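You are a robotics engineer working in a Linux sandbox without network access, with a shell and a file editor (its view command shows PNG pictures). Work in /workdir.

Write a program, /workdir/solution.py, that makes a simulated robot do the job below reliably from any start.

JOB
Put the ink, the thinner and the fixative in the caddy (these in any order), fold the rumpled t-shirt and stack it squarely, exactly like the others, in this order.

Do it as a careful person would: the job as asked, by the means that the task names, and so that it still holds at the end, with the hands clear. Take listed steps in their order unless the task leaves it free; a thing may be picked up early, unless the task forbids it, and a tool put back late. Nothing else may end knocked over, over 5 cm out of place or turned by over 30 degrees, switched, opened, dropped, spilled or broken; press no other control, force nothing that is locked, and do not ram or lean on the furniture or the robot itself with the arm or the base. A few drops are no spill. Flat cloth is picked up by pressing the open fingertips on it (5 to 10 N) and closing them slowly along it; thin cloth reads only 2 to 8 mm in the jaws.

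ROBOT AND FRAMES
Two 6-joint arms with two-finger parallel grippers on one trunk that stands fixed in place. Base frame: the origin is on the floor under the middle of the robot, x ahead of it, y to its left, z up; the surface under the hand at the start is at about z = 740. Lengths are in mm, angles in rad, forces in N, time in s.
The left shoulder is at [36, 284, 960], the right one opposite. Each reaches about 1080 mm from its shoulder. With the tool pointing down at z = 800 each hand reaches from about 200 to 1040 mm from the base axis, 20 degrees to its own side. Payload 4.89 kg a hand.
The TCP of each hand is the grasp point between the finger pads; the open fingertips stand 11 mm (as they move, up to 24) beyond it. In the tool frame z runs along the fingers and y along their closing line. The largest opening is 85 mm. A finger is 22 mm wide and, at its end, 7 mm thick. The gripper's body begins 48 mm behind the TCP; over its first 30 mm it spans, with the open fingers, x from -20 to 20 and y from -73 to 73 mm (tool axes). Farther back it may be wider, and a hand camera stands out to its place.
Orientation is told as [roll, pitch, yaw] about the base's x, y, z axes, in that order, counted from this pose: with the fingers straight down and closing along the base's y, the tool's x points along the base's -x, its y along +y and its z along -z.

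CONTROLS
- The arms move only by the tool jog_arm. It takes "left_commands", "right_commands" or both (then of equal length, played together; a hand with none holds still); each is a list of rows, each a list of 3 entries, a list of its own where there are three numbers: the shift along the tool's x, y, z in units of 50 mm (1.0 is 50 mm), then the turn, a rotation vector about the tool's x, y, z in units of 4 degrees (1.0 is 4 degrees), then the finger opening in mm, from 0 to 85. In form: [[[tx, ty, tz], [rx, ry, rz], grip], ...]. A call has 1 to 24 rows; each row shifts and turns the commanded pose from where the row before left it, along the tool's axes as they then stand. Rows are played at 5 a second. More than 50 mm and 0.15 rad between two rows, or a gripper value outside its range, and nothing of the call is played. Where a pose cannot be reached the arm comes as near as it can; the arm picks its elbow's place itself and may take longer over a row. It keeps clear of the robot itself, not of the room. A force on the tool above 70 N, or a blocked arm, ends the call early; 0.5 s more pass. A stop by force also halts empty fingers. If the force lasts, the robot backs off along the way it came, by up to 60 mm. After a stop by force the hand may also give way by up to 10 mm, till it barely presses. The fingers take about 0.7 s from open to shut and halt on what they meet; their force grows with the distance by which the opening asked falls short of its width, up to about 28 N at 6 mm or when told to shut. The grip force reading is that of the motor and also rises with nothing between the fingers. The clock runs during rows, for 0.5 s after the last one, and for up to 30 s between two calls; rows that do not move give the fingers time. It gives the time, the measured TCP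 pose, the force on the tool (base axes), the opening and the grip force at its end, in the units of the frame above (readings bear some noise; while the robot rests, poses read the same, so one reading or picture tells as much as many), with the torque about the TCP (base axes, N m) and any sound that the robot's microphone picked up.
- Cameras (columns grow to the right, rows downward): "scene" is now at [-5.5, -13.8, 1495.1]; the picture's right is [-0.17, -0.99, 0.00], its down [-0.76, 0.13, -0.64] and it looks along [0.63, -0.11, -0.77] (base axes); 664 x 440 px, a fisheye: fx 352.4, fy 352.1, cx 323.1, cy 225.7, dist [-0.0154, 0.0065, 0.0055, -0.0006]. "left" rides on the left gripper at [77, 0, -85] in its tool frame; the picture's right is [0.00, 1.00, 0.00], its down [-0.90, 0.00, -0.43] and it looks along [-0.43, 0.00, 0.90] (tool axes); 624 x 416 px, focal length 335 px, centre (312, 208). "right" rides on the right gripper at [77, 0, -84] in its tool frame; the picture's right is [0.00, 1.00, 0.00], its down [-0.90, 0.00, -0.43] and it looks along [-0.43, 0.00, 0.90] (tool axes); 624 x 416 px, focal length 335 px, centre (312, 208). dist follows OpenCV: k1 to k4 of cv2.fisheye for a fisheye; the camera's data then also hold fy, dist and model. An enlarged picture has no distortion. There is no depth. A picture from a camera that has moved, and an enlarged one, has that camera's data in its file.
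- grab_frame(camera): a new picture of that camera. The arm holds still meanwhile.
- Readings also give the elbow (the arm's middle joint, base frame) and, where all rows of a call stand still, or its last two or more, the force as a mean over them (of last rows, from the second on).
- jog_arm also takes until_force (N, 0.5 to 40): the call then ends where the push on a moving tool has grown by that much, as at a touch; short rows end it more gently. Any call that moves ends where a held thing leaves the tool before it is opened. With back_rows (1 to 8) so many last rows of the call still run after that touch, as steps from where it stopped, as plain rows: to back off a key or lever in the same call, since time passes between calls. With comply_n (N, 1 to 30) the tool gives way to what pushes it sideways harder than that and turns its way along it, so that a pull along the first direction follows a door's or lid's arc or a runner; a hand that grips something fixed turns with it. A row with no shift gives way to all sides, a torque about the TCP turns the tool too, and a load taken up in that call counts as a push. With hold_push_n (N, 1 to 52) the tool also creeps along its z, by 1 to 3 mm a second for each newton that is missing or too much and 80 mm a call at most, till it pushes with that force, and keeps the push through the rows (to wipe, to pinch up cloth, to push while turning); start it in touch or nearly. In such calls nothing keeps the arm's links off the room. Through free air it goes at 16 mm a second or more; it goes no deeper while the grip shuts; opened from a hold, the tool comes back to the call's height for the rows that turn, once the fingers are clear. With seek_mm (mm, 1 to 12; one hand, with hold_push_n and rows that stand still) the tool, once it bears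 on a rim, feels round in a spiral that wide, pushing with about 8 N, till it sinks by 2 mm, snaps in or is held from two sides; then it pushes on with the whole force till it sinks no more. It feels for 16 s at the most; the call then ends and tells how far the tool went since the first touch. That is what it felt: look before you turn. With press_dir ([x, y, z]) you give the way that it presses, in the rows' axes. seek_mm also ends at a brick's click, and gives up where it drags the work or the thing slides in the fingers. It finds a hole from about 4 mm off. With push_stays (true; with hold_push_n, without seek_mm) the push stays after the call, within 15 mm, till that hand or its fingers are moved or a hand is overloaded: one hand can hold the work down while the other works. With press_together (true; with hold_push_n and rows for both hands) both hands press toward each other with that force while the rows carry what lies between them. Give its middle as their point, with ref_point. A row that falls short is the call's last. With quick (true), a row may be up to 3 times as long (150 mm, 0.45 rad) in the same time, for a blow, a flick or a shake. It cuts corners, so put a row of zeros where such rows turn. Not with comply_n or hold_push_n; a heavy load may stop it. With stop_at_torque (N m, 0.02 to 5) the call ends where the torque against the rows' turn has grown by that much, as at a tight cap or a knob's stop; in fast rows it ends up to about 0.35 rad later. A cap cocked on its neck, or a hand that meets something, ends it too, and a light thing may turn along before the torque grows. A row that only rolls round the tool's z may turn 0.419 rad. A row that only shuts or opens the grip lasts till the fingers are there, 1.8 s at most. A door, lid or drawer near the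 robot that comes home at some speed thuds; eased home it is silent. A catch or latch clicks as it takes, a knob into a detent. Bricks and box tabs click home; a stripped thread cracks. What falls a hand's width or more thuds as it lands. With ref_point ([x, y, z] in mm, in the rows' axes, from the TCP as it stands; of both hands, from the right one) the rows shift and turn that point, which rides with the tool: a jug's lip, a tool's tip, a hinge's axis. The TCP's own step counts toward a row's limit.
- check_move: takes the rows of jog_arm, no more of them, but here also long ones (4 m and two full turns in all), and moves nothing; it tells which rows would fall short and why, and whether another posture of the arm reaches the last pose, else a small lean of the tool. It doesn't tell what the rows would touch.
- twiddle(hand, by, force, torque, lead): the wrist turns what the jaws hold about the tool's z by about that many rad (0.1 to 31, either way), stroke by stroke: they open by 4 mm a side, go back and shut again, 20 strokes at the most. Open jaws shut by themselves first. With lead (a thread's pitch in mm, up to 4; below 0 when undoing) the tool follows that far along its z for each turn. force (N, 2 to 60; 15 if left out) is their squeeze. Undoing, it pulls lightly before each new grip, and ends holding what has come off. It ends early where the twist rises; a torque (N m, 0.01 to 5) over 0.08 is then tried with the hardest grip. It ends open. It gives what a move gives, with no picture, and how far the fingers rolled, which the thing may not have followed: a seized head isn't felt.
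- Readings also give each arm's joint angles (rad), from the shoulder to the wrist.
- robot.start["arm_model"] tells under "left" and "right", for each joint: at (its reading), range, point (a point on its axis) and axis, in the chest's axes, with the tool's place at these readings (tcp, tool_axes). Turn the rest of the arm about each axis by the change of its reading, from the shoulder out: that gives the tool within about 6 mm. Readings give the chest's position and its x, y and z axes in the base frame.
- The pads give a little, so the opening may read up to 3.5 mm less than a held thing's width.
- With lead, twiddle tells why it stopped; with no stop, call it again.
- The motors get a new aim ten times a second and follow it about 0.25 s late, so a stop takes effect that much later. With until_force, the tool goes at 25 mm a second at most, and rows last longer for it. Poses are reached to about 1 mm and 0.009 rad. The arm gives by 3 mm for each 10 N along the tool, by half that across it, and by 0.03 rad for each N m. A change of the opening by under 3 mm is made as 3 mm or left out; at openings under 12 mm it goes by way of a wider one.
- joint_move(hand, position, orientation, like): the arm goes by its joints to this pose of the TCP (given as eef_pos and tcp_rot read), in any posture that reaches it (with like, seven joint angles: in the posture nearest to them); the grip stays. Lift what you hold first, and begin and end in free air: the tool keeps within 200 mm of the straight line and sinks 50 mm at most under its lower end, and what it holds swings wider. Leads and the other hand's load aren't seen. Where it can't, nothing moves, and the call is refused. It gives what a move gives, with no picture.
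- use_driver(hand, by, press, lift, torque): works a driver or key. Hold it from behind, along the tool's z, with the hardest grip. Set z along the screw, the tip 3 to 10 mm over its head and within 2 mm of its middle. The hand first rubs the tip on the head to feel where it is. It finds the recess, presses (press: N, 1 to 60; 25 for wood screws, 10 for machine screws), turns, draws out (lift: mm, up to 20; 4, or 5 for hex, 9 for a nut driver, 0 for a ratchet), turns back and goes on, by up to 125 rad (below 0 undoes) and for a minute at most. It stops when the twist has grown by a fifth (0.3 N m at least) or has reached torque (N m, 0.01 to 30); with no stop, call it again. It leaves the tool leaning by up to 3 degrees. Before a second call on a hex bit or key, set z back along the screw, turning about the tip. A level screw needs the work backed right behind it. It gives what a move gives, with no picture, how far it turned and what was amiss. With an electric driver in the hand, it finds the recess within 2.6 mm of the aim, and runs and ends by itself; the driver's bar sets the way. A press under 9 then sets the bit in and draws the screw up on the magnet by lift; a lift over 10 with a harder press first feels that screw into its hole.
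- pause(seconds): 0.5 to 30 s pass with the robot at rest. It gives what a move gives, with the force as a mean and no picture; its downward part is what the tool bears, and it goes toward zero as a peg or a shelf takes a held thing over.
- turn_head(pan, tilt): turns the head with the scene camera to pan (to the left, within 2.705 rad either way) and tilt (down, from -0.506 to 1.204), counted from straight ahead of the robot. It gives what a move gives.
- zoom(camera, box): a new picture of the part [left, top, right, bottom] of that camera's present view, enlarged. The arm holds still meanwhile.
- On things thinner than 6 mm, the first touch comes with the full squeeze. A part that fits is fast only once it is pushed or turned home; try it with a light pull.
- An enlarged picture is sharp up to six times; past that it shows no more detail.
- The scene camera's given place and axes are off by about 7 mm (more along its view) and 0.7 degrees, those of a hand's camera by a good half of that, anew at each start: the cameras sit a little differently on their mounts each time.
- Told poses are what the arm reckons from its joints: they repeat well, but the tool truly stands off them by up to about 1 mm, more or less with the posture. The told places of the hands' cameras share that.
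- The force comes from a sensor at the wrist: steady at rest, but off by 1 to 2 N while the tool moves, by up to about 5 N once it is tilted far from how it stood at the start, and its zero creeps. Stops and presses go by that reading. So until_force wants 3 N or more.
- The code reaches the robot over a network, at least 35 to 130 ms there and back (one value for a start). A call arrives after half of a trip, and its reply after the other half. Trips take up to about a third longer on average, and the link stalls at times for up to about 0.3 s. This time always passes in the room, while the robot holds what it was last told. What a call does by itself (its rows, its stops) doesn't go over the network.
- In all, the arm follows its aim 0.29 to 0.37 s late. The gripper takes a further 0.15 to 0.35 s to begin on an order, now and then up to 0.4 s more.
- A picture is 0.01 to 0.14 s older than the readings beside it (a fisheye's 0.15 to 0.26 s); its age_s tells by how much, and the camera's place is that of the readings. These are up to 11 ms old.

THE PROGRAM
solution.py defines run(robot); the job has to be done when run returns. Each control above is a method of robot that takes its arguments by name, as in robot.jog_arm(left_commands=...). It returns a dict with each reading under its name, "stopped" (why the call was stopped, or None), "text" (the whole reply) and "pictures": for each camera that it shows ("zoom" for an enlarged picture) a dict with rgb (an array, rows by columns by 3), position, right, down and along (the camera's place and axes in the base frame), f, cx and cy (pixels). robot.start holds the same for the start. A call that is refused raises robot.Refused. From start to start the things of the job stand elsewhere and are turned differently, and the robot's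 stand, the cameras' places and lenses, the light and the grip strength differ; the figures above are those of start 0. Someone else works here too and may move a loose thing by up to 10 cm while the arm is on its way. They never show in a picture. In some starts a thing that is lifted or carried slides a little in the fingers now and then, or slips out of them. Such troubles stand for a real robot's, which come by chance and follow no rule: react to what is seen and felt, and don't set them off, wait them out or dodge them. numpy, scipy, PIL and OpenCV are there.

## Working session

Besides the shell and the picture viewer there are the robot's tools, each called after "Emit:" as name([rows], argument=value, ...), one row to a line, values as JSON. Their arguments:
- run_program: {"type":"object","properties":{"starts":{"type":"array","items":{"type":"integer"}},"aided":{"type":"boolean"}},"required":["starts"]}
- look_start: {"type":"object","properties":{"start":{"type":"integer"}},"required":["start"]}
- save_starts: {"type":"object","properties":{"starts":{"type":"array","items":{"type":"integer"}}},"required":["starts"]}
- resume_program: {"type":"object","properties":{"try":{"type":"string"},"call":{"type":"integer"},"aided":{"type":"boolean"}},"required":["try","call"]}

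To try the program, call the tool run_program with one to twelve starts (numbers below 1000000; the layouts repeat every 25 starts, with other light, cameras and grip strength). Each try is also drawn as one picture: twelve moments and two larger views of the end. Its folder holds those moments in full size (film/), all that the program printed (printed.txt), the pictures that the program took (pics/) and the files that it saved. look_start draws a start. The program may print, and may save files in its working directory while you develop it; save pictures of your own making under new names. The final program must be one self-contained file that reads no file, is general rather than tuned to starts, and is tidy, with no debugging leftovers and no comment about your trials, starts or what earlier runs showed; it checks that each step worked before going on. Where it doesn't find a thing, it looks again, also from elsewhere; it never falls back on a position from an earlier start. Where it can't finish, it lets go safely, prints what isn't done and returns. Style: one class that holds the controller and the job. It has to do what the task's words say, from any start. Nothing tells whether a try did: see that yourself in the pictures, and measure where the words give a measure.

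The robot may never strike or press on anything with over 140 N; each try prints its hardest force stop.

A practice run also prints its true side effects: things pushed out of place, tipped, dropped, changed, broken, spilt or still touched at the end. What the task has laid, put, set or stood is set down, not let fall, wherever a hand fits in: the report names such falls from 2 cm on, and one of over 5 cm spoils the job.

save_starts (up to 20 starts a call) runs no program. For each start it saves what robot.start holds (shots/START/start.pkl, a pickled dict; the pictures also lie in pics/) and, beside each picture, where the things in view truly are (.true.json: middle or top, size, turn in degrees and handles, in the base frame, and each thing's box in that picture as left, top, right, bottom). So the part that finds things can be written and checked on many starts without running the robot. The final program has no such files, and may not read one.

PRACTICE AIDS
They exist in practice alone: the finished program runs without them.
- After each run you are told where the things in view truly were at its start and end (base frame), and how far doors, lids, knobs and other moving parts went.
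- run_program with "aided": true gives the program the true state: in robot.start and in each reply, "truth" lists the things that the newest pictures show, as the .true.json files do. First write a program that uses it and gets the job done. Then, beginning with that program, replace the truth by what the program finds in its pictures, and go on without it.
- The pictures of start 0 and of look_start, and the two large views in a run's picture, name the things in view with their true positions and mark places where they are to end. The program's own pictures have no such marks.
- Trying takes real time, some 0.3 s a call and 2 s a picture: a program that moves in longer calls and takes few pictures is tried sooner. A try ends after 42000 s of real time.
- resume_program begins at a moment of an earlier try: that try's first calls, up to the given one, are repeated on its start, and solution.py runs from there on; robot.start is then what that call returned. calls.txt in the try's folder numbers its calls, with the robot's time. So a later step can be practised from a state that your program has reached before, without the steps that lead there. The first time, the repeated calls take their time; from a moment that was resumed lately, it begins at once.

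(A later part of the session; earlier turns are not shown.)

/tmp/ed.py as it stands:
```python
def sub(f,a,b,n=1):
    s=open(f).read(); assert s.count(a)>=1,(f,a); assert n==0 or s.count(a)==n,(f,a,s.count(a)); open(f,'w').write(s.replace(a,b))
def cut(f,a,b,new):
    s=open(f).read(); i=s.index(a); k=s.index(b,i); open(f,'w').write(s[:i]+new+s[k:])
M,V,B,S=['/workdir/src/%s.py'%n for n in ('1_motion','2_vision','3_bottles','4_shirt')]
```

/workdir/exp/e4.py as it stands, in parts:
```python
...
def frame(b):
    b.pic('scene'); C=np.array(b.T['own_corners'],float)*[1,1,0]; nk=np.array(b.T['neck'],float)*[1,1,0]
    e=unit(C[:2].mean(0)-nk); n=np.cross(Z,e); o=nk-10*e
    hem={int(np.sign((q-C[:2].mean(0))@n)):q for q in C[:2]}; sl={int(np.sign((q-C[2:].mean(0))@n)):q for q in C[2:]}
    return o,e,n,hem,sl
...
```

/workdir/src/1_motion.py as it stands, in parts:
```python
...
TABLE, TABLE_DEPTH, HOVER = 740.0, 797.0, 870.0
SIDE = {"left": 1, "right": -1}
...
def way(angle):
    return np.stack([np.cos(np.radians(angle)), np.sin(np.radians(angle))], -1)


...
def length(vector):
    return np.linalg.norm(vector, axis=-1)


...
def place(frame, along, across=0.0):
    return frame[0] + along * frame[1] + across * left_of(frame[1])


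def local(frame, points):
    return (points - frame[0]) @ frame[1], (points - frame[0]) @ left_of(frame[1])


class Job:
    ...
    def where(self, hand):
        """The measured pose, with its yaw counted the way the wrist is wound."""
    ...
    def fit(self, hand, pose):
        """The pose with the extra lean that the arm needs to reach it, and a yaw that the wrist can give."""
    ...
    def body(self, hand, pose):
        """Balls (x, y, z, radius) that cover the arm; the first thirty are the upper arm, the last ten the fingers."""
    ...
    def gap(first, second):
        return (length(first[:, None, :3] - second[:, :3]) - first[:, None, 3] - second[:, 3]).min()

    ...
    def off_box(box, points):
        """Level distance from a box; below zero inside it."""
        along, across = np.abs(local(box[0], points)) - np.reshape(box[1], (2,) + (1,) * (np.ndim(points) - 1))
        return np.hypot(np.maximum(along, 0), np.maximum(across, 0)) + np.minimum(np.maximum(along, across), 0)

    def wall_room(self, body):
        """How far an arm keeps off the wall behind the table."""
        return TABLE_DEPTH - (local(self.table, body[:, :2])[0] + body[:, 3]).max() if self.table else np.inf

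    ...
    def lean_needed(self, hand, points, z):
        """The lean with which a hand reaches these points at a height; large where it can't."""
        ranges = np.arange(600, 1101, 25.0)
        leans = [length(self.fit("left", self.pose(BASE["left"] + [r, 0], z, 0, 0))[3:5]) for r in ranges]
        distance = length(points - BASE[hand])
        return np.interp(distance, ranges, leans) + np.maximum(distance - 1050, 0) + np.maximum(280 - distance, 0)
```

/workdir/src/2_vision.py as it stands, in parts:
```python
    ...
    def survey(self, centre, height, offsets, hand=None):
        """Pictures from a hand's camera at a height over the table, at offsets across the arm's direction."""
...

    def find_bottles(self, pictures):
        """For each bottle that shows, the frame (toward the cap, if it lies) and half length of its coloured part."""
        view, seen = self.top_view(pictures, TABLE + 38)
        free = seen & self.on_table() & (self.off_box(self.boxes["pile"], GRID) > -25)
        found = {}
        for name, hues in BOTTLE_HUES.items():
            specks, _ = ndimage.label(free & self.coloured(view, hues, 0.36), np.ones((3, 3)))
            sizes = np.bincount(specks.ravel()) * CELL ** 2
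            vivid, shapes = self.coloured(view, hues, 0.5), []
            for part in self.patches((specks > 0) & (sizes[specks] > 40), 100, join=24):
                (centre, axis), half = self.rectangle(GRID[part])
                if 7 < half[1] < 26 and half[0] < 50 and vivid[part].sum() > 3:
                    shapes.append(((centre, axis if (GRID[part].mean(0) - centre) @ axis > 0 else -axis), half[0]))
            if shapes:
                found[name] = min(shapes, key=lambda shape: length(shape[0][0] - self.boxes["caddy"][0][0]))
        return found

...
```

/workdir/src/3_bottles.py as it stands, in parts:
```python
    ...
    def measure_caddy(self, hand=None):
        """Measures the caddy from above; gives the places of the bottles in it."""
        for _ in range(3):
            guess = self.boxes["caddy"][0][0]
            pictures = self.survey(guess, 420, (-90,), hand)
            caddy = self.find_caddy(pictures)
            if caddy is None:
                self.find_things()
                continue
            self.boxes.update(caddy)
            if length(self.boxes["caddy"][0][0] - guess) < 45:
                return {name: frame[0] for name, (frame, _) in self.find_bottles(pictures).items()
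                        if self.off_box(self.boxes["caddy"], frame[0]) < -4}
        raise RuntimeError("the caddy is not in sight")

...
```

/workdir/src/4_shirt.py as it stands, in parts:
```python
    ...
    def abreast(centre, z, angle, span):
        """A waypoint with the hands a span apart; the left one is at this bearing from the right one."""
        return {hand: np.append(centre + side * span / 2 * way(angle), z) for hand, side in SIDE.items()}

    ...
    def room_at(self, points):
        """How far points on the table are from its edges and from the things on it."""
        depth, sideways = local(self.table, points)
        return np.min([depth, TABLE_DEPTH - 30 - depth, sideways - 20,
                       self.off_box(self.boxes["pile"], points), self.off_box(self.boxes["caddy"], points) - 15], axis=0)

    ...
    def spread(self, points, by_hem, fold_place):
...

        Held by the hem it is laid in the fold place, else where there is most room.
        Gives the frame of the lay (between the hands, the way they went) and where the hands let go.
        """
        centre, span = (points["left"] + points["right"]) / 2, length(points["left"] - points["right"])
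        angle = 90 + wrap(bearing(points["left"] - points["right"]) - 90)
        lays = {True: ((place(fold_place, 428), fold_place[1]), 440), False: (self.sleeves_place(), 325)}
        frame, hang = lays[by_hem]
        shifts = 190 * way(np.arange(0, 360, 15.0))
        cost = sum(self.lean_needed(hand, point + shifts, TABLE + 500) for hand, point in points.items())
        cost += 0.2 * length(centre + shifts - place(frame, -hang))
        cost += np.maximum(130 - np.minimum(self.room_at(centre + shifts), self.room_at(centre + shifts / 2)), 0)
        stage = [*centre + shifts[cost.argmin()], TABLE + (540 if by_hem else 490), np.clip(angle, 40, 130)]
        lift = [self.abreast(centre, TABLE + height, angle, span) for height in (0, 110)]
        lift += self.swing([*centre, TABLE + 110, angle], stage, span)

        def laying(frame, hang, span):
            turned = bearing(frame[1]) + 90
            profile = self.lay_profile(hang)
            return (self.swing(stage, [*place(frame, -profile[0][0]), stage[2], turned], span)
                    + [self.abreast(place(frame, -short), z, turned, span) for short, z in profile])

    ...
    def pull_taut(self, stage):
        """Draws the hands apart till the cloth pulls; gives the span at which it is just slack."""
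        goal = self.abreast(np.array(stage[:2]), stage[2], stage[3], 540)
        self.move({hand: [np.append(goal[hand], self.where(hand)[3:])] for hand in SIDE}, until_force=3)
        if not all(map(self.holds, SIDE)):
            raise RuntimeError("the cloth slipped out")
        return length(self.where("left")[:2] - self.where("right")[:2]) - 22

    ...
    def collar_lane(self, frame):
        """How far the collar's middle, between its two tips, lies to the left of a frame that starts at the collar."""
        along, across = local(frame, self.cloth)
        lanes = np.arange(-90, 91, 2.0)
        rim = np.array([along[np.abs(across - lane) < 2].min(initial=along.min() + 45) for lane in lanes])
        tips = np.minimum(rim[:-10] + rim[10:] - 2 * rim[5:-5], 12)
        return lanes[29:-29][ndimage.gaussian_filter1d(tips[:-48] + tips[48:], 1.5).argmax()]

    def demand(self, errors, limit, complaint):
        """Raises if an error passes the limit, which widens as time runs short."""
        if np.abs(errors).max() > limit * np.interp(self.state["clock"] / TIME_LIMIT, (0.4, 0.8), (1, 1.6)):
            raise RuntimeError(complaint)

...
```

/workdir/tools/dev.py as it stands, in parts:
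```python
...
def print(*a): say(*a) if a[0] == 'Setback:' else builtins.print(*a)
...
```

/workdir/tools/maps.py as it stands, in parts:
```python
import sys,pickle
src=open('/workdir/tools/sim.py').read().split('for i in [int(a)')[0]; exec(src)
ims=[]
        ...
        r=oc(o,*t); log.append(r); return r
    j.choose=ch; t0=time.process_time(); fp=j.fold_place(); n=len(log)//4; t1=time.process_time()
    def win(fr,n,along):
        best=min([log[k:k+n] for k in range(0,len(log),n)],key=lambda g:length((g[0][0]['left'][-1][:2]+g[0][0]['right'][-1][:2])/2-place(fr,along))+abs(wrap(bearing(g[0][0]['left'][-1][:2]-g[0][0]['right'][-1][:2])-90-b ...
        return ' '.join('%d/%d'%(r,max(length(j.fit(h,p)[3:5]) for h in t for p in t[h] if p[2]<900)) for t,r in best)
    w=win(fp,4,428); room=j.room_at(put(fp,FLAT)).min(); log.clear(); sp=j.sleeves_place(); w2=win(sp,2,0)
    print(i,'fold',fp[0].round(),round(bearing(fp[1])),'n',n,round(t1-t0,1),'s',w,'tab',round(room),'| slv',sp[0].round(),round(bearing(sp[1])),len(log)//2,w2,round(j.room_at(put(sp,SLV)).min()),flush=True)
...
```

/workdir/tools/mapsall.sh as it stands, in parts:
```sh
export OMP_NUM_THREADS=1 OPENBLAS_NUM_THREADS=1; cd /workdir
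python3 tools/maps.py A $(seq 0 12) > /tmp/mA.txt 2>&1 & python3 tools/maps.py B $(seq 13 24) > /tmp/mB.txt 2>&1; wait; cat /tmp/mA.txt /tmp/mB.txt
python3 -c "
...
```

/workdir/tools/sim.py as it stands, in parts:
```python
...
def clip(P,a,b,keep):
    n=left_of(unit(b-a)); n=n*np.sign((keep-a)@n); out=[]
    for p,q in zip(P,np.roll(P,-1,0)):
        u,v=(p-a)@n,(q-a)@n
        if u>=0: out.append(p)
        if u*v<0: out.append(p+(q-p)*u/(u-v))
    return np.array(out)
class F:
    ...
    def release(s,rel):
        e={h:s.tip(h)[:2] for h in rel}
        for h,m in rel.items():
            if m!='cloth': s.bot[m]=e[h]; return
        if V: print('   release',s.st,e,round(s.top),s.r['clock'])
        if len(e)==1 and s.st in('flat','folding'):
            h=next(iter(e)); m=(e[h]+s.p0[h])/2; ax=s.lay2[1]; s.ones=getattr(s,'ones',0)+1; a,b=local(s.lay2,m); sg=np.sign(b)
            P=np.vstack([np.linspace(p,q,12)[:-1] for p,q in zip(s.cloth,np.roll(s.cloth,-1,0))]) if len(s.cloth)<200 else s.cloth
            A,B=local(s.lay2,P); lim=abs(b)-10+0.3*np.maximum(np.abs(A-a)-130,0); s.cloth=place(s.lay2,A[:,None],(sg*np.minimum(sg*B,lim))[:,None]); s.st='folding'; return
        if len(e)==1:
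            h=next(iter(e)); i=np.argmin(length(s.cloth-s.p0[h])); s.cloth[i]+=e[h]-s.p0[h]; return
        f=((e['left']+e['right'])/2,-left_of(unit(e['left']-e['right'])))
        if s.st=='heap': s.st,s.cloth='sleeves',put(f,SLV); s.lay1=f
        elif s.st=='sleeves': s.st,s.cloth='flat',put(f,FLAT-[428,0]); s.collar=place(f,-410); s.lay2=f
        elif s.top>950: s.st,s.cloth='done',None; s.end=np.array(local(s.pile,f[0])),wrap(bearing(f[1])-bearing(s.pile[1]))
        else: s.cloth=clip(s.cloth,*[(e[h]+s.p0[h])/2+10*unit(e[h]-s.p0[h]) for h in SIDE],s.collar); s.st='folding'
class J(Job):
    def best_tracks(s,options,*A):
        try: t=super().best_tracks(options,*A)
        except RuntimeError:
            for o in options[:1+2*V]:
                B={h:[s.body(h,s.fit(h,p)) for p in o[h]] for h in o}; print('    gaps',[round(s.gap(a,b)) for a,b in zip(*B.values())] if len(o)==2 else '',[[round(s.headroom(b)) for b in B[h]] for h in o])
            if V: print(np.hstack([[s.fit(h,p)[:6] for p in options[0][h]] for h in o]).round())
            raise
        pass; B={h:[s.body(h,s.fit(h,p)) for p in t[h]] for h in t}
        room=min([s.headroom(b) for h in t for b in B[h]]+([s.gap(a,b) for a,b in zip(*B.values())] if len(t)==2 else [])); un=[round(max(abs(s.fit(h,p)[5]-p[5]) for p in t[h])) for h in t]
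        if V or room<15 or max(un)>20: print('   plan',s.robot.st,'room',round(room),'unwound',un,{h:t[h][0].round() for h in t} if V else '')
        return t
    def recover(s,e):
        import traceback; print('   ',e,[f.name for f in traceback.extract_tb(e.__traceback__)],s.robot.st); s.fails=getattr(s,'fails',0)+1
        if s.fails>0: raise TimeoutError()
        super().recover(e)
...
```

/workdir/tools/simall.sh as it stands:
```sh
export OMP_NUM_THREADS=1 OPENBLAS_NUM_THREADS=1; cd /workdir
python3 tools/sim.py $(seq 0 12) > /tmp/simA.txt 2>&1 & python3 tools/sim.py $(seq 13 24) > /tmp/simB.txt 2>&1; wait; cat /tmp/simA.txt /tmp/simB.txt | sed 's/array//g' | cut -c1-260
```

```bash
cd /workdir && python3 - <<'E'
exec(open('/tmp/ed.py').read())
sub('tools/sim.py',"lim=abs(b)-10+0.3*np.maximum(np.abs(A-a)-130,0);","lim=abs(b)-9+0.3*np.maximum(np.abs(A-a)-60,0) if a>-150 else abs(b)-5+0*A;")
s=open('tools/maps.py').read()
s=s.replace("n=len(log)//4;","n=len(log)//6;").replace("w=win(fp,4,428)","w=win(fp,6,428)")
open('tools/maps.py','w').write(s)
E
cat tools/vt.py | head -40; time bash tools/simall.sh
```

```text
"""offline harness: builds Job from src and feeds it stored pictures"""
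import sys,glob,json,time,numpy as np,cv2
sys.path.insert(0,'/workdir/tools'); from cam import load,loadpic
np.set_printoptions(suppress=True,precision=1,linewidth=200)
exec(''.join(open(f).read() for f in sorted(glob.glob('/workdir/src/[0-9]*.py'))))
class R:
    class Refused(Exception): pass
    def __init__(s,start): s.start=start; s.next=None
    def grab_frame(s,camera): return {'pictures':{camera:s.next or s.start['pictures'][camera]}}
def truth(i):
    T=json.load(open(f'/workdir/shots/{i}/pics/000_scene.true.json'))['things']; d={}
    for o in sorted([o for o in T if 'centre' in o],key=lambda o:o['centre'][2]): d[o['name']]=o
    return d
def px(p): return (int((p[1]-GRID[0,0,1])/CELL),int((p[0]-GRID[0,0,0])/CELL))
def poly(im,P,c,closed=True): cv2.polylines(im,[np.int32([px(p) for p in P])],closed,c,1)
def boxpts(b): return [place(b[0],a*b[1][0],c*b[1][1]) for a,c in((1,1),(1,-1),(-1,-1),(-1,1))]
def crop(im,x0,x1,y0,y1,s=1,tag=''):
    a,b=px((x0,y0)),px((x1,y1)); im=cv2.copyMakeBorder(im,200,200,200,200,0); im=np.ascontiguousarray(im[a[1]+200:b[1]+200,a[0]+200:b[0]+200][::-1,::-1])
    im=cv2.resize(im,None,fx=s,fy=s,interpolation=cv2.INTER_AREA if s<1 else cv2.INTER_LINEAR); cv2.putText(im,str(tag),(3,12),0,.45,(255,255,0)); return im
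def sheet(name,ims,cols):
    h=max(i.shape[0] for i in ims); w=max(i.shape[1] for i in ims); ims=[cv2.copyMakeBorder(i,0,h-i.shape[0],0,w-i.shape[1],0) for i in ims]
    while len(ims)%cols: ims.append(np.zeros_like(ims[0]))
    cv2.imwrite(f'/workdir/view/{name}.png',np.vstack([np.hstack(ims[i:i+cols]) for i in range(0,len(ims),cols)])[:,:,::-1])
u8=lambda v:np.ascontiguousarray(np.uint8(np.clip(v,0,255)))
import re
def runpics(run,pat):
    """(call no, file) of the pictures whose log line matches"""
    L=[l for l in open(f'/workdir/runs/{run}/log.txt') if ' PIC ' in l]; F=[f for f in sorted(glob.glob(f'/workdir/runs/{run}/pics/*.png')) if '/000_' not in f]
    return [(int(l.split()[0]),f) for l,f in zip(L,F) if re.search(pat,l)]
def getpic(j,f,op=60):
    cam=f.split('_')[-1][:-4]; j.robot.next=loadpic(f); j.opening[cam]=op; j.where=lambda h:REST[h]
    return j.picture(cam)
def setup(run):
    st=int(run.split('start')[1]); j=Job(R(load(st%25))); p=[getpic(j,runpics(run,'overview')[0][1])]; pile=j.find_pile(p,TABLE+35)
    j.boxes['pile']=pile[0],pile[1]+8,TABLE+45; j.find_table(p); j.boxes.update(j.find_caddy(p)); j.table0=j.table
    L=looks(run,'pile')
    if L:
        P=[getpic(j,f) for f in L[0][1]]; j.pile=pile=j.find_pile(P,777); j.boxes['pile']=pile[0],pile[1]+8,TABLE+45; j.find_table(P)
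    C=runpics(run,'measure_caddy')[-2:]; c=C and j.find_caddy([getpic(j,f) for n,f in C])
    if c: j.boxes.update(c)
    the strip is not as wide as the pile ['fold_and_stack', 'fold_sides', 'demand'] folding
Not done: the t-shirt is not neatly folded and stacked ().
0 folding ones 4 calls 111 pics 36 clock 229.6 held 50 gap 80 lean 2 cpu 11 lay1 (([789., 309.]), -20) lay2 (([767., 226.]), -15) bot [-1.0, 48.0, -51.0] None
    the strip is not as wide as the pile ['fold_and_stack', 'fold_sides', 'demand'] folding
Not done: the t-shirt is not neatly folded and stacked ().
1 folding ones 4 calls 111 pics 36 clock 231.2 held 50 gap 80 lean 0 cpu 11 lay1 (([816., 280.]), -20) lay2 (([767., 212.]), -15) bot [-51.0, -1.0, 49.0] None
    the strip is not as wide as the pile ['fold_and_stack', 'fold_sides', 'demand'] folding
Not done: the t-shirt is not neatly folded and stacked ().
2 folding ones 4 calls 123 pics 39 clock 253.2 held 53 gap 105 lean 42 cpu 15 lay1 (([998., 112.]), 0) lay2 (([1023.,  105.]), -20) bot [51.0, -49.0, 1.0] None
   plan heap room 15 unwound [0, 6] 
    the strip is not as wide as the pile ['fold_and_stack', 'fold_sides', 'demand'] folding
Not done: the t-shirt is not neatly folded and stacked ().
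3 folding ones 4 calls 112 pics 36 clock 227.0 held 52 gap 32 lean 6 cpu 11 lay1 (([732., 155.]), -30) lay2 (([753.,  80.]), -30) bot [-1.0, -51.0, 49.0] None
    the strip is not as wide as the pile ['fold_and_stack', 'fold_sides', 'demand'] folding
Not done: the t-shirt is not neatly folded and stacked ().
4 folding ones 4 calls 111 pics 36 clock 229.4 held 50 gap 43 lean 2 cpu 11 lay1 (([802., 237.]), -20) lay2 (([742., 175.]), -20) bot [49.0, -1.0, -51.0] None
    gaps [103, 112, -17, 18, 25, 39, 114, 124] [[65, 134, 134, 134, 134, 134, 87, 72], [45, 134, 134, 134, 134, 134, 78, 67]]
    no room for the hands ['flatten', 'spread', 'grasp', 'best_tracks', 'best_tracks'] sleeves
Not done: the t-shirt is not neatly folded and stacked ().
5 sleeves ones None calls 59 pics 21 clock 133.0 held 18 gap 73 lean 2 cpu 9 lay1 (([719., 433.]), 0) lay2 None bot [1.0, 51.0, -49.0] None
    an arm would meet the other or the wall ['flatten', 'spread', 'pull_taut', 'move'] heap
Not done: the t-shirt is not neatly folded and stacked ().
6 sleeves ones None calls 51 pics 18 clock 107.6 held 12 gap 88 lean 0 cpu 6 lay1 (([510., 228.]), 14) lay2 None bot [-51.0, -1.0, 49.0] None
    the strip is not as wide as the pile ['fold_and_stack', 'fold_sides', 'demand'] folding
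Not done: the t-shirt is not neatly folded and stacked ().
7 folding ones 4 calls 121 pics 39 clock 239.2 held 54 gap 137 lean 20 cpu 12 lay1 (([787., -42.]), -30) lay2 (([837.,  10.]), -30) bot [-1.0, 49.0, -51.0] None
8 done ones 4 calls 134 pics 42 clock 275.8 held 66 gap 69 lean 22 cpu 12 lay1 (([774., 279.]), -20) lay2 (([781., 197.]), -15) bot [-51.0, -1.0, 49.0] [-77.   -0.1]
    the strip is not as wide as the pile ['fold_and_stack', 'fold_sides', 'demand'] folding
Not done: the t-shirt is not neatly folded and stacked ().
9 folding ones 4 calls 111 pics 36 clock 227.2 held 50 gap 66 lean 2 cpu 11 lay1 (([761., 211.]), -20) lay2 (([770., 112.]), -25) bot [-1.0, 49.0, -51.0] None
    the strip is not as wide as the pile ['fold_and_stack', 'fold_sides', 'demand'] folding
Not done: the t-shirt is not neatly folded and stacked ().
10 folding ones 4 calls 112 pics 36 clock 230.4 held 51 gap 80 lean 2 cpu 11 lay1 (([746., 265.]), -20) lay2 (([767., 239.]), -15) bot [48.0, -51.0, -2.0] None
    the strip is not as wide as the pile ['fold_and_stack', 'fold_sides', 'demand'] folding
Not done: the t-shirt is not neatly folded and stacked ().
11 folding ones 4 calls 111 pics 36 clock 232.8 held 50 gap 71 lean 8 cpu 11 lay1 (([802., 406.]), -10) lay2 (([789., 359.]), -10) bot [-50.0, 50.0, 0.0] None
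    the strip is not as wide as the pile ['fold_and_stack', 'fold_sides', 'demand'] folding
Not done: the t-shirt is not neatly folded and stacked ().
12 folding ones 4 calls 111 pics 36 clock 224.4 held 50 gap 67 lean 2 cpu 11 lay1 (([774., 196.]), -30) lay2 (([742., 147.]), -20) bot [49.0, -51.0, -1.0] None
    the fixative is not where it was seen ['stow_bottles', 'stow'] heap
Not done: the bottles are not all in the caddy ().
    the collar is off the middle ['fold_and_stack', 'fold_sides', 'demand'] folding
Not done: the t-shirt is not neatly folded and stacked ().
    the fixative is not where it was seen ['stow_bottles', 'stow'] folding
Not done: the bottles are not all in the caddy ().
13 folding ones 4 calls 102 pics 35 clock 215.8 held 51 gap 64 lean 14 cpu 11 lay1 (([788., 364.]), -10) lay2 (([784., 274.]), -20) bot [1.0, -49.0, 306.0] None
    the strip is not as wide as the pile ['fold_and_stack', 'fold_sides', 'demand'] folding
Not done: the t-shirt is not neatly folded and stacked ().
14 folding ones 4 calls 112 pics 36 clock 235.2 held 52 gap 40 lean 4 cpu 11 lay1 (([759., 336.]), -10) lay2 (([767., 254.]), -15) bot [1.0, 51.0, -48.0] None
    the collar is off the middle ['fold_and_stack', 'fold_sides', 'demand'] folding
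Not done: the t-shirt is not neatly folded and stacked ().
15 folding ones 4 calls 112 pics 36 clock 231.8 held 51 gap 78 lean 2 cpu 11 lay1 (([746., 251.]), -20) lay2 (([767., 210.]), -15) bot [-51.0, 49.0, -1.0] None
    the strip is not as wide as the pile ['fold_and_stack', 'fold_sides', 'demand'] folding
Not done: the t-shirt is not neatly folded and stacked ().
16 folding ones 4 calls 112 pics 36 clock 225.4 held 53 gap 63 lean 2 cpu 11 lay1 (([718., 112.]), -30) lay2 (([753.,  66.]), -30) bot [49.0, -51.0, -1.0] None
    the strip is not as wide as the pile ['fold_and_stack', 'fold_sides', 'demand'] folding
Not done: the t-shirt is not neatly folded and stacked ().
17 folding ones 4 calls 111 pics 36 clock 235.8 held 51 gap 81 lean 2 cpu 11 lay1 (([774., 280.]), -20) lay2 (([781., 198.]), -15) bot [-51.0, -1.0, 49.0] None
    the strip is not as wide as the pile ['fold_and_stack', 'fold_sides', 'demand'] folding
Not done: the t-shirt is not neatly folded and stacked ().
18 folding ones 4 calls 111 pics 36 clock 231.4 held 50 gap 38 lean 6 cpu 12 lay1 (([788., 321.]), -10) lay2 (([812., 253.]), -25) bot [-5.0, -55.0, 45.0] None
    the collar is off the middle ['fold_and_stack', 'fold_sides', 'demand'] folding
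Not done: the t-shirt is not neatly folded and stacked ().
19 folding ones 4 calls 112 pics 36 clock 224.6 held 52 gap 84 lean 2 cpu 11 lay1 (([691., 140.]), -30) lay2 (([739.,  80.]), -30) bot [49.0, -1.0, -51.0] None
    the strip is not as wide as the pile ['fold_and_stack', 'fold_sides', 'demand'] folding
Not done: the t-shirt is not neatly folded and stacked ().
20 folding ones 4 calls 112 pics 36 clock 223.4 held 52 gap 121 lean 18 cpu 11 lay1 (([760., 139.]), -30) lay2 (([823.,  53.]), -30) bot [49.0, -1.0, -51.0] None
    the fixative is not where it was seen ['stow_bottles', 'stow'] heap
Not done: the bottles are not all in the caddy ().
    the t-shirt doesn't come flat ['fold_and_stack', 'flatten'] folding
Not done: the t-shirt is not neatly folded and stacked ().
    the fixative is not where it was seen ['stow_bottles', 'stow'] folding
Not done: the bottles are not all in the caddy ().
21 folding ones 17 calls 228 pics 71 clock 461.8 held 123 gap 110 lean 25 cpu 67 lay1 (([970.,  -0.]), 0) lay2 (([1013.,   38.]), -10) bot [49.0, -259.0, -353.0] None
    the strip is not as wide as the pile ['fold_and_stack', 'fold_sides', 'demand'] folding
Not done: the t-shirt is not neatly folded and stacked ().
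22 folding ones 4 calls 111 pics 36 clock 226.6 held 50 gap 80 lean 2 cpu 11 lay1 (([788., 265.]), -20) lay2 (([753., 240.]), -15) bot [49.0, -51.0, -1.0] None
    the strip is not as wide as the pile ['fold_and_stack', 'fold_sides', 'demand'] folding
Not done: the t-shirt is not neatly folded and stacked ().
23 folding ones 4 calls 123 pics 39 clock 246.0 held 54 gap 108 lean 17 cpu 13 lay1 (([942.,  -0.]), 0) lay2 (([971.,  10.]), -10) bot [-1.0, -52.0, 49.0] None
    the strip is not as wide as the pile ['fold_and_stack', 'fold_sides', 'demand'] folding
Not done: the t-shirt is not neatly folded and stacked ().
24 folding ones 4 calls 111 pics 36 clock 223.0 held 50 gap 76 lean 2 cpu 11 lay1 (([774., 211.]), -20) lay2 (([742., 128.]), -25) bot [49.0, -51.0, -1.0] None
real	3m13.023s
user	5m25.642s
sys	0m9.681s
```

```bash
cd /workdir; python3 - <<'E'
exec(open('/tmp/ed.py').read())
sub('tools/sim.py',"class J(Job):\n","class J(Job):\n    def collar_lane(s,frame):\n        return local(frame,place(s.robot.lay2,-428))[1]\n    def demand(s,e,l,c):\n        if V: print('   demand',c,np.abs(e).max())\n        return super().demand(e,l,c)\n    def survey(s,*a,**k):\n        r=super().survey(*a,**k)\n        if V: print('   survey',a,[p['position'] for p in r])\n        return r\n")
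E
export OMP_NUM_THREADS=1; python3 tools/sim.py -v 13 2>&1 | cut -c1-220 | head -70
```

```text
   survey (array([629.8,  -8.4]), 420, (-90,), None) [array([ 682.6,  -81.7, 1159.7])]
   survey (array([635.5, 151.9]), 300, (-30,), 'left') [array([ 648.6,  179.6, 1039.9])]
   plan heap room 25 unwound [0] {'left': array([ 636.,  151.,  776.,    0.,    0., -103.,   60.])}
   survey (array([629.8,  -8.4]), 420, (-90,), None) [array([ 683.3,  -82.1, 1160.4])]
   survey (array([547.4, 219.2]), 300, (-30,), 'left') [array([ 558.4,  246.8, 1040.2])]
   plan heap room 25 unwound [0] {'left': array([ 548.,  219.,  776.,    0.,    0., -103.,   60.])}
   survey (array([629.8,  -8.4]), 420, (-90,), None) [array([ 683.3,  -82.1, 1160.4])]
   survey (array([637.,  -9.]), 300, (-30,), 'left') [array([ 654.1,   14.5, 1040.6])]
    the fixative is not where it was seen ['stow_bottles', 'stow'] heap
Not done: the bottles are not all in the caddy ().
   survey (array([405.6,   3.7]), 450, (-150, 0)) [array([ 520.8,   99.3, 1190. ]), array([ 405.6,    3.7, 1190. ])]
   survey (array([875.5,  38.9]), 450, (-150, 0)) [array([ 909.3,  182.5, 1190.4]), array([ 847.2,   50.4, 1186.7])]
   plan heap room 59 unwound [0, 0] {'left': array([826., 120., 740.,   0.,   0., -52.,   0.]), 'right': array([962., -53., 740.,   0.,   0.,  -7.,   0.])}
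   release heap {'left': array([824.1, 570.4]), 'right': array([751. , 157.3])} 1230 92.6
   survey (array([640.3, 390. ]), 450, (-300, -110, 80)) [array([ 655.1,  688.9, 1190.1]), array([ 646. ,  499.9, 1190.1]), array([ 636.2,  310.1, 1190.1])]
   plan sleeves room 29 unwound [0, 0] {'left': array([ 539.,  558.,  740.,    0.,    0., -100.,    0.]), 'right': array([488., 270., 740.,   0.,   0.,  80.,   0.])}
   release sleeves {'left': array([833.6, 411.3]), 'right': array([735.4, 136.1])} 1280 121.2
   survey (array([586.9, 345.4]), 450, (-300, -110, 80)) [array([ 628. ,  642. , 1190.2]), array([ 602.4,  454.4, 1190.2]), array([ 575.9,  266.4, 1190.2])]
   plan flat room 43 unwound [0] {'left': array([746., 133., 740.,  -0.,  -0., -20.,   0.])}
   release flat {'left': array([782.6, 235.6])} 784 140.0
   survey (array([584.1, 345.3]), 450, (-300, -110, 80)) [array([ 626.4,  642.5, 1190.1]), array([ 599.4,  454. , 1190.1]), array([ 572.9,  266. , 1190.1])]
   plan folding room 49 unwound [0] {'left': array([419., 238., 740.,  -0.,  -0., -20.,   0.])}
   release folding {'left': array([465.2, 366.8])} 793 158.2
   survey (array([585.7, 344.4]), 450, (-300, -110, 80)) [array([ 628.4,  641.1, 1190.1]), array([ 601.4,  453.1, 1190.1]), array([ 574.4,  265.1, 1190.1])]
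   plan folding room 49 unwound [0] {'left': array([842., 406., 740.,   0.,   0., -20.,   0.])}
   release folding {'left': array([803.6, 300. ])} 785 176.0
   survey (array([585.3, 343. ]), 450, (-300, -110, 80)) [array([ 628.9,  639.9, 1189.9]), array([ 601.4,  451.9, 1189.9]), array([ 573.9,  263.9, 1189.9])]
   plan folding room 49 unwound [0] {'left': array([540., 518., 740.,   0.,   0., -20.,   0.])}
   release folding {'left': array([500.1, 407.9])} 787 193.8
   survey (array([585.2, 342.9]), 450, (-300, -110, 80)) [array([ 628.9,  639.9, 1189.8]), array([ 601.4,  451.9, 1189.9]), array([ 573.7,  263.9, 1189.9])]
   demand the strip is not as wide as the pile 10.869301198526728
   demand the sides aren't folded straight 89.71944867950148
   demand the collar is off the middle 2.0007015543078337
   plan folding room 51 unwound [0, 0] {'left': array([ 798.,  336.,  740.,   -8.,  -21., -110.,    0.]), 'right': array([ 753.,  215.,  740.,    8.,   21., -110.,    0.])}
   release folding {'left': array([451.1, 462.6]), 'right': array([407.6, 343. ])} 865 218.8
   survey (array([486.9, 380. ]), 450, (-150, 0)) [array([ 501. ,  528.7, 1189.9]), array([ 487. ,  380. , 1190.2])]
   demand the packet is not as long as the pile 5.096768974978119
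   demand the hem isn't folded straight 88.76384948741214
   survey (array([406.7,   3.2]), 450, (-150, 0)) [array([ 522.2,   98.9, 1190.2]), array([ 406.8,    3.1, 1190.1])]
   plan folding room 61 unwound [0, 0] {'left': array([ 595.,  412.,  740.,   -6.,  -17., -109.,    0.]), 'right': array([553., 291., 740.,   6.,  17.,  71.,   0.])}
   release folding {'left': array([341.5,  78.2]), 'right': array([321.9, -47.8])} 1034 249.6
   survey (array([407. ,   3.3]), 450, (-150, 0)) [array([ 522. ,   99.3, 1190.1]), array([ 406.8,    3.3, 1190.1])]
   survey (array([629.8,  -8.4]), 420, (-90,), None) [array([ 683.1,  -82. , 1160.5])]
   survey (array([637.,  -9.]), 300, (-30,), 'left') [array([ 656.6,   16.1, 1040.1])]
    the fixative is not where it was seen ['stow_bottles', 'stow'] done
Not done: the bottles are not all in the caddy ().
13 done ones 4 calls 125 pics 41 clock 269.6 held 68 gap 50 lean 22 cpu 12 lay1 (array([788., 364.]), -10) lay2 (array([784., 274.]), -20) bot [1.0, -49.0, 306.0] [-76.3   0.3]
```

```bash
cd /workdir && python3 - <<'E'
exec(open('/tmp/ed.py').read())
sub(V,'''    def find_bottles(self, pictures):
        """For each bottle that shows, the frame (toward the cap, if it lies) and half length of its coloured part."""''','''    def find_bottles(self, pictures, stowed=False):
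        """For each bottle outside the caddy, or in it: its frame (toward the cap, if it lies) and its half length."""''')
sub(V,'''                if 7 < half[1] < 26 and half[0] < 50 and vivid[part].sum() > 3:
''','''                inside = self.off_box(self.boxes["caddy"], centre) < -4
                if 7 < half[1] < 26 and half[0] < 50 and vivid[part].sum() > 3 and inside == stowed:
''')
sub(B,'''                return {name: frame[0] for name, (frame, _) in self.find_bottles(pictures).items()
                        if self.off_box(self.boxes["caddy"], frame[0]) < -4}''','''                return {name: frame[0] for name, (frame, _) in self.find_bottles(pictures, stowed=True).items()}''')
E
export OMP_NUM_THREADS=1; (python3 tools/sim.py -v 5 2>&1 | cut -c1-220 | grep -v survey| head -70) & (python3 tools/sim.py -v 6 2>&1 | cut -c1-220 | grep -v survey > /tmp/6.txt); wait; cat /tmp/6.txt
```

```text
   plan heap room 25 unwound [0] {'left': array([661., 118., 776.,   0.,   0.,  24.,  60.])}
   plan heap room 25 unwound [0] {'left': array([716., 173., 776.,   0.,   0.,  24.,  60.])}
   plan heap room 25 unwound [0] {'left': array([628., -91., 776.,   0.,   0.,  24.,  60.])}
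   plan heap room 40 unwound [0, 0] {'left': array([757.,  75., 740.,   0.,   0., -50.,   0.]), 'right': array([900., -96., 740.,   0.,   0., 130.,   0.])}
   release heap {'left': array([719.1, 642.1]), 'right': array([718.3, 223.6])} 1231 115.6
    gaps [103, 112, -17, 18, 25, 39, 114, 124] [[65, 134, 134, 134, 134, 134, 87, 72], [45, 134, 134, 134, 134, 134, 78, 67]]
    gaps [129, 139, -11, -28, -9, 3, 164, 164] [[63, 134, 134, 134, 134, 134, 85, 70], [16, 109, 134, 134, 134, 134, 72, 70]]
    gaps [161, 140, -17, -59, -48, -23, 223, 223] [[57, 134, 134, 134, 134, 134, 79, 64], [-5, 81, 134, 134, 134, 134, 61, 56]]
[[ 443.  581.  740.    0.    0.   89.  440.  287.  740.    0.    0.   89.]
 [ 443.  581.  850.    0.    0.   89.  440.  287.  850.    0.    0.   89.]
 [ 394.  764. 1280.    0.    0.   89.  391.  471. 1280.   22.   41.   89.]
 [ 326.  600. 1280.    0.    0.   80.  276.  315. 1280.    6.   14.   80.]
 [ 326.  600. 1217.    0.    0.   80.  276.  315. 1217.    3.    7.   80.]
 [ 338.  598. 1187.    0.    0.   80.  287.  312. 1187.    2.    3.   80.]
 [ 756.  524.  762.    0.    0.   80.  706.  239.  762.    2.    2.   80.]
 [ 801.  516.  747.    0.    0.   80.  750.  231.  747.    7.    5.   80.]]
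    no room for the hands ['flatten', 'spread', 'grasp', 'best_tracks', 'best_tracks'] sleeves
Not done: the t-shirt is not neatly folded and stacked ().
5 sleeves ones None calls 59 pics 21 clock 133.0 held 18 gap 73 lean 2 cpu 9 lay1 (array([719., 433.]), 0) lay2 None bot [1.0, 51.0, -49.0] None
   plan heap room 25 unwound [0] {'left': array([ 591.,  132.,  776.,    0.,    0., -110.,   60.])}
   plan heap room 25 unwound [0] {'right': array([439., 126., 776.,   0.,   0.,  70.,  60.])}
   plan heap room 25 unwound [0] {'left': array([ 744.,  201.,  776.,    0.,    0., -110.,   60.])}
   plan heap room 18 unwound [0, 0] {'left': array([714.,  19., 740.,   0.,   0., -11.,   0.]), 'right': array([ 854., -155.,  740.,    0.,    0.,  129.,    0.])}
    an arm would meet the other or the wall ['flatten', 'spread', 'pull_taut', 'move'] heap
Not done: the t-shirt is not neatly folded and stacked ().
   release heap {'left': array([430.1, 560. ]), 'right': array([ 590.7, -103.9])} 1230 105.2
6 sleeves ones None calls 51 pics 18 clock 107.6 held 12 gap 88 lean 0 cpu 7 lay1 (array([510., 228.]), 14) lay2 None bot [-51.0, -1.0, 49.0] None
```

```bash
cd /workdir && python3 - <<'E'
exec(open('/tmp/ed.py').read())
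sub('tools/sim.py',"    def collar_lane(s,frame):","""    def pull_taut(s,stage):
        if V:
            goal=s.abreast(np.array(stage[:2]),stage[2],stage[3],540); B=[s.body(h,s.fit(h,np.append(goal[h],s.where(h)[3:]))) for h in SIDE]
            print('   taut',np.round(stage),[s.where(h).round() for h in SIDE],s.gap(*B),[s.wall_room(b) for b in B])
        return super().pull_taut(stage)
    def collar_lane(s,frame):""")
E
export OMP_NUM_THREADS=1; python3 tools/sim.py -v 6 2>&1 | cut -c1-320 | grep -v survey
```

```text
   plan heap room 25 unwound [0] {'left': array([ 591.,  132.,  776.,    0.,    0., -110.,   60.])}
   plan heap room 25 unwound [0] {'right': array([439., 126., 776.,   0.,   0.,  70.,  60.])}
   plan heap room 25 unwound [0] {'left': array([ 744.,  201.,  776.,    0.,    0., -110.,   60.])}
   plan heap room 18 unwound [0, 0] {'left': array([714.,  19., 740.,   0.,   0., -11.,   0.]), 'right': array([ 854., -155.,  740.,    0.,    0.,  129.,    0.])}
   taut [ 833.  116. 1230.  129.] [array([ 763.,  203., 1230.,    4.,   -1.,  -11.,    0.]), array([ 903.,   28., 1230.,   39.,   14.,  129.,    0.])] 345.1182747988063 [np.float64(273.33576012553544), np.float64(-12.112982321915524)]
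    an arm would meet the other or the wall ['flatten', 'spread', 'pull_taut', 'pull_taut', 'move'] heap
Not done: the t-shirt is not neatly folded and stacked ().
   release heap {'left': array([430.1, 560. ]), 'right': array([ 590.7, -103.9])} 1230 105.2
6 sleeves ones None calls 51 pics 18 clock 107.6 held 12 gap 88 lean 0 cpu 6 lay1 (array([510., 228.]), 14) lay2 None bot [-51.0, -1.0, 49.0] None
```

```bash
cd /workdir && python3 - <<'E'
exec(open('/tmp/ed.py').read())
cut(S,"        shifts = 190 * way(np.arange(0, 360, 15.0))","        lift = [self.abreast(centre",'''        top, turned = TABLE + (540 if by_hem else 490), np.clip(angle, 55, 120)
        spots = centre + np.concatenate([radius * way(np.arange(0, 360, 15.0)) for radius in (90, 190)])
        cost = 0.2 * length(spots - place(frame, -hang))
        cost += np.maximum(130 - np.minimum(self.room_at(spots), self.room_at((centre + spots) / 2)), 0)
        for hand, side in SIDE.items():
            cost += self.lean_needed(hand, spots + side * span / 2 * way(turned), top)
            cost += np.maximum(local(self.table, spots + side * 270 * way(turned))[0] - TABLE_DEPTH + 130, 0)
        stage = [*spots[cost.argmin()], top, turned]
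''')
E
time bash tools/simall.sh
```

```text
0 done ones 4 calls 134 pics 42 clock 280.2 held 67 gap 60 lean 22 cpu 12 lay1 (([789., 309.]), -20) lay2 (([767., 226.]), -15) bot [-1.0, 48.0, -51.0] [-76.6  -0.2]
1 done ones 4 calls 134 pics 42 clock 281.2 held 66 gap 67 lean 22 cpu 12 lay1 (([816., 280.]), -20) lay2 (([767., 212.]), -15) bot [-51.0, -1.0, 49.0] [-76.8   0.2]
2 done ones 4 calls 146 pics 45 clock 303.8 held 69 gap 67 lean 38 cpu 16 lay1 (([998., 112.]), 0) lay2 (([1023.,  106.]), -20) bot [51.0, -49.0, 1.0] [-76.2   1.3]
   plan heap room 15 unwound [0, 6] 
3 done ones 4 calls 134 pics 42 clock 274.2 held 67 gap 32 lean 22 cpu 13 lay1 (([733., 155.]), -30) lay2 (([753.,  80.]), -30) bot [-1.0, -51.0, 49.0] [-76.7  -0.1]
4 done ones 4 calls 134 pics 42 clock 279.4 held 66 gap 43 lean 22 cpu 12 lay1 (([802., 239.]), -20) lay2 (([742., 175.]), -20) bot [49.0, -1.0, -51.0] [-76.3   0.1]
5 done ones 4 calls 137 pics 42 clock 296.2 held 68 gap 31 lean 26 cpu 13 lay1 (([718., 436.]), 0) lay2 (([776., 373.]), -10) bot [1.0, 51.0, -49.0] [-76.3  -0.5]
6 done ones 4 calls 134 pics 42 clock 280.4 held 66 gap 68 lean 22 cpu 12 lay1 (([788., 308.]), -10) lay2 (([753., 239.]), -15) bot [-51.0, -1.0, 49.0] [-76.5   0.8]
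7 done ones 4 calls 144 pics 45 clock 288.2 held 71 gap 66 lean 22 cpu 13 lay1 (([789., -41.]), -30) lay2 (([837.,  10.]), -30) bot [-1.0, 49.0, -51.0] [-76.4  -0.7]
8 done ones 4 calls 134 pics 42 clock 275.6 held 66 gap 67 lean 22 cpu 12 lay1 (([774., 279.]), -20) lay2 (([781., 197.]), -15) bot [-51.0, -1.0, 49.0] [-76.7  -0.4]
9 done ones 4 calls 134 pics 42 clock 276.0 held 67 gap 65 lean 22 cpu 12 lay1 (([760., 210.]), -20) lay2 (([770., 114.]), -25) bot [-1.0, 49.0, -51.0] [-76.9   0.8]
10 done ones 4 calls 134 pics 42 clock 279.0 held 66 gap 50 lean 22 cpu 12 lay1 (([746., 265.]), -20) lay2 (([767., 240.]), -15) bot [48.0, -51.0, -2.0] [-76.5  -0.1]
11 done ones 4 calls 136 pics 42 clock 292.4 held 67 gap 30 lean 26 cpu 13 lay1 (([802., 406.]), -10) lay2 (([789., 359.]), -10) bot [-50.0, 50.0, 0.0] [-76.5  -0.6]
12 done ones 4 calls 134 pics 42 clock 273.6 held 67 gap 64 lean 22 cpu 12 lay1 (([774., 197.]), -30) lay2 (([742., 149.]), -20) bot [49.0, -51.0, -1.0] [-76.5  -0.2]
13 done ones 4 calls 134 pics 42 clock 285.8 held 67 gap 51 lean 22 cpu 13 lay1 (([788., 363.]), -10) lay2 (([784., 273.]), -20) bot [1.0, -49.0, 51.0] [-76.4   0.2]
14 done ones 4 calls 134 pics 42 clock 284.0 held 67 gap 40 lean 22 cpu 12 lay1 (([760., 336.]), -10) lay2 (([767., 253.]), -15) bot [1.0, 51.0, -48.0] [-76.4   0. ]
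15 done ones 4 calls 134 pics 42 clock 280.6 held 66 gap 65 lean 22 cpu 12 lay1 (([746., 251.]), -20) lay2 (([767., 211.]), -15) bot [-51.0, 49.0, -1.0] [-76.5   0.2]
16 done ones 4 calls 134 pics 42 clock 272.6 held 68 gap 63 lean 22 cpu 12 lay1 (([719., 113.]), -30) lay2 (([753.,  66.]), -30) bot [49.0, -51.0, -1.0] [-75.7  -0.4]
17 done ones 4 calls 134 pics 42 clock 284.4 held 67 gap 67 lean 22 cpu 13 lay1 (([774., 280.]), -20) lay2 (([781., 197.]), -15) bot [-51.0, -1.0, 49.0] [-75.9  -0.7]
18 done ones 4 calls 134 pics 42 clock 283.8 held 66 gap 38 lean 22 cpu 13 lay1 (([787., 322.]), -10) lay2 (([812., 252.]), -25) bot [-5.0, -55.0, 45.0] [-76.3   0.3]
19 done ones 4 calls 134 pics 42 clock 272.8 held 67 gap 58 lean 22 cpu 12 lay1 (([690., 141.]), -30) lay2 (([739.,  80.]), -30) bot [49.0, -1.0, -51.0] [-77.2  -0.1]
20 done ones 4 calls 134 pics 42 clock 270.8 held 67 gap 67 lean 22 cpu 12 lay1 (([760., 139.]), -30) lay2 (([823.,  52.]), -30) bot [49.0, -1.0, -51.0] [-76.6  -0.9]
21 done ones 4 calls 145 pics 45 clock 297.2 held 68 gap 65 lean 45 cpu 15 lay1 (([970.,   0.]), 0) lay2 (([1019.,   29.]), -15) bot [49.0, -1.0, -51.0] [-75.5   0.2]
22 done ones 4 calls 134 pics 42 clock 276.4 held 66 gap 67 lean 22 cpu 12 lay1 (([788., 265.]), -20) lay2 (([753., 240.]), -15) bot [49.0, -51.0, -1.0] [-76.5   0.1]
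23 done ones 4 calls 145 pics 45 clock 294.8 held 69 gap 65 lean 26 cpu 14 lay1 (([942.,  -0.]), 0) lay2 (([971.,   9.]), -10) bot [-1.0, -52.0, 49.0] [-75.   -0.1]
24 done ones 4 calls 134 pics 42 clock 272.0 held 66 gap 54 lean 22 cpu 13 lay1 (([774., 211.]), -20) lay2 (([742., 128.]), -25) bot [49.0, -51.0, -1.0] [-76.3   0. ]
real	2m48.968s
user	5m11.412s
sys	0m10.512s
```

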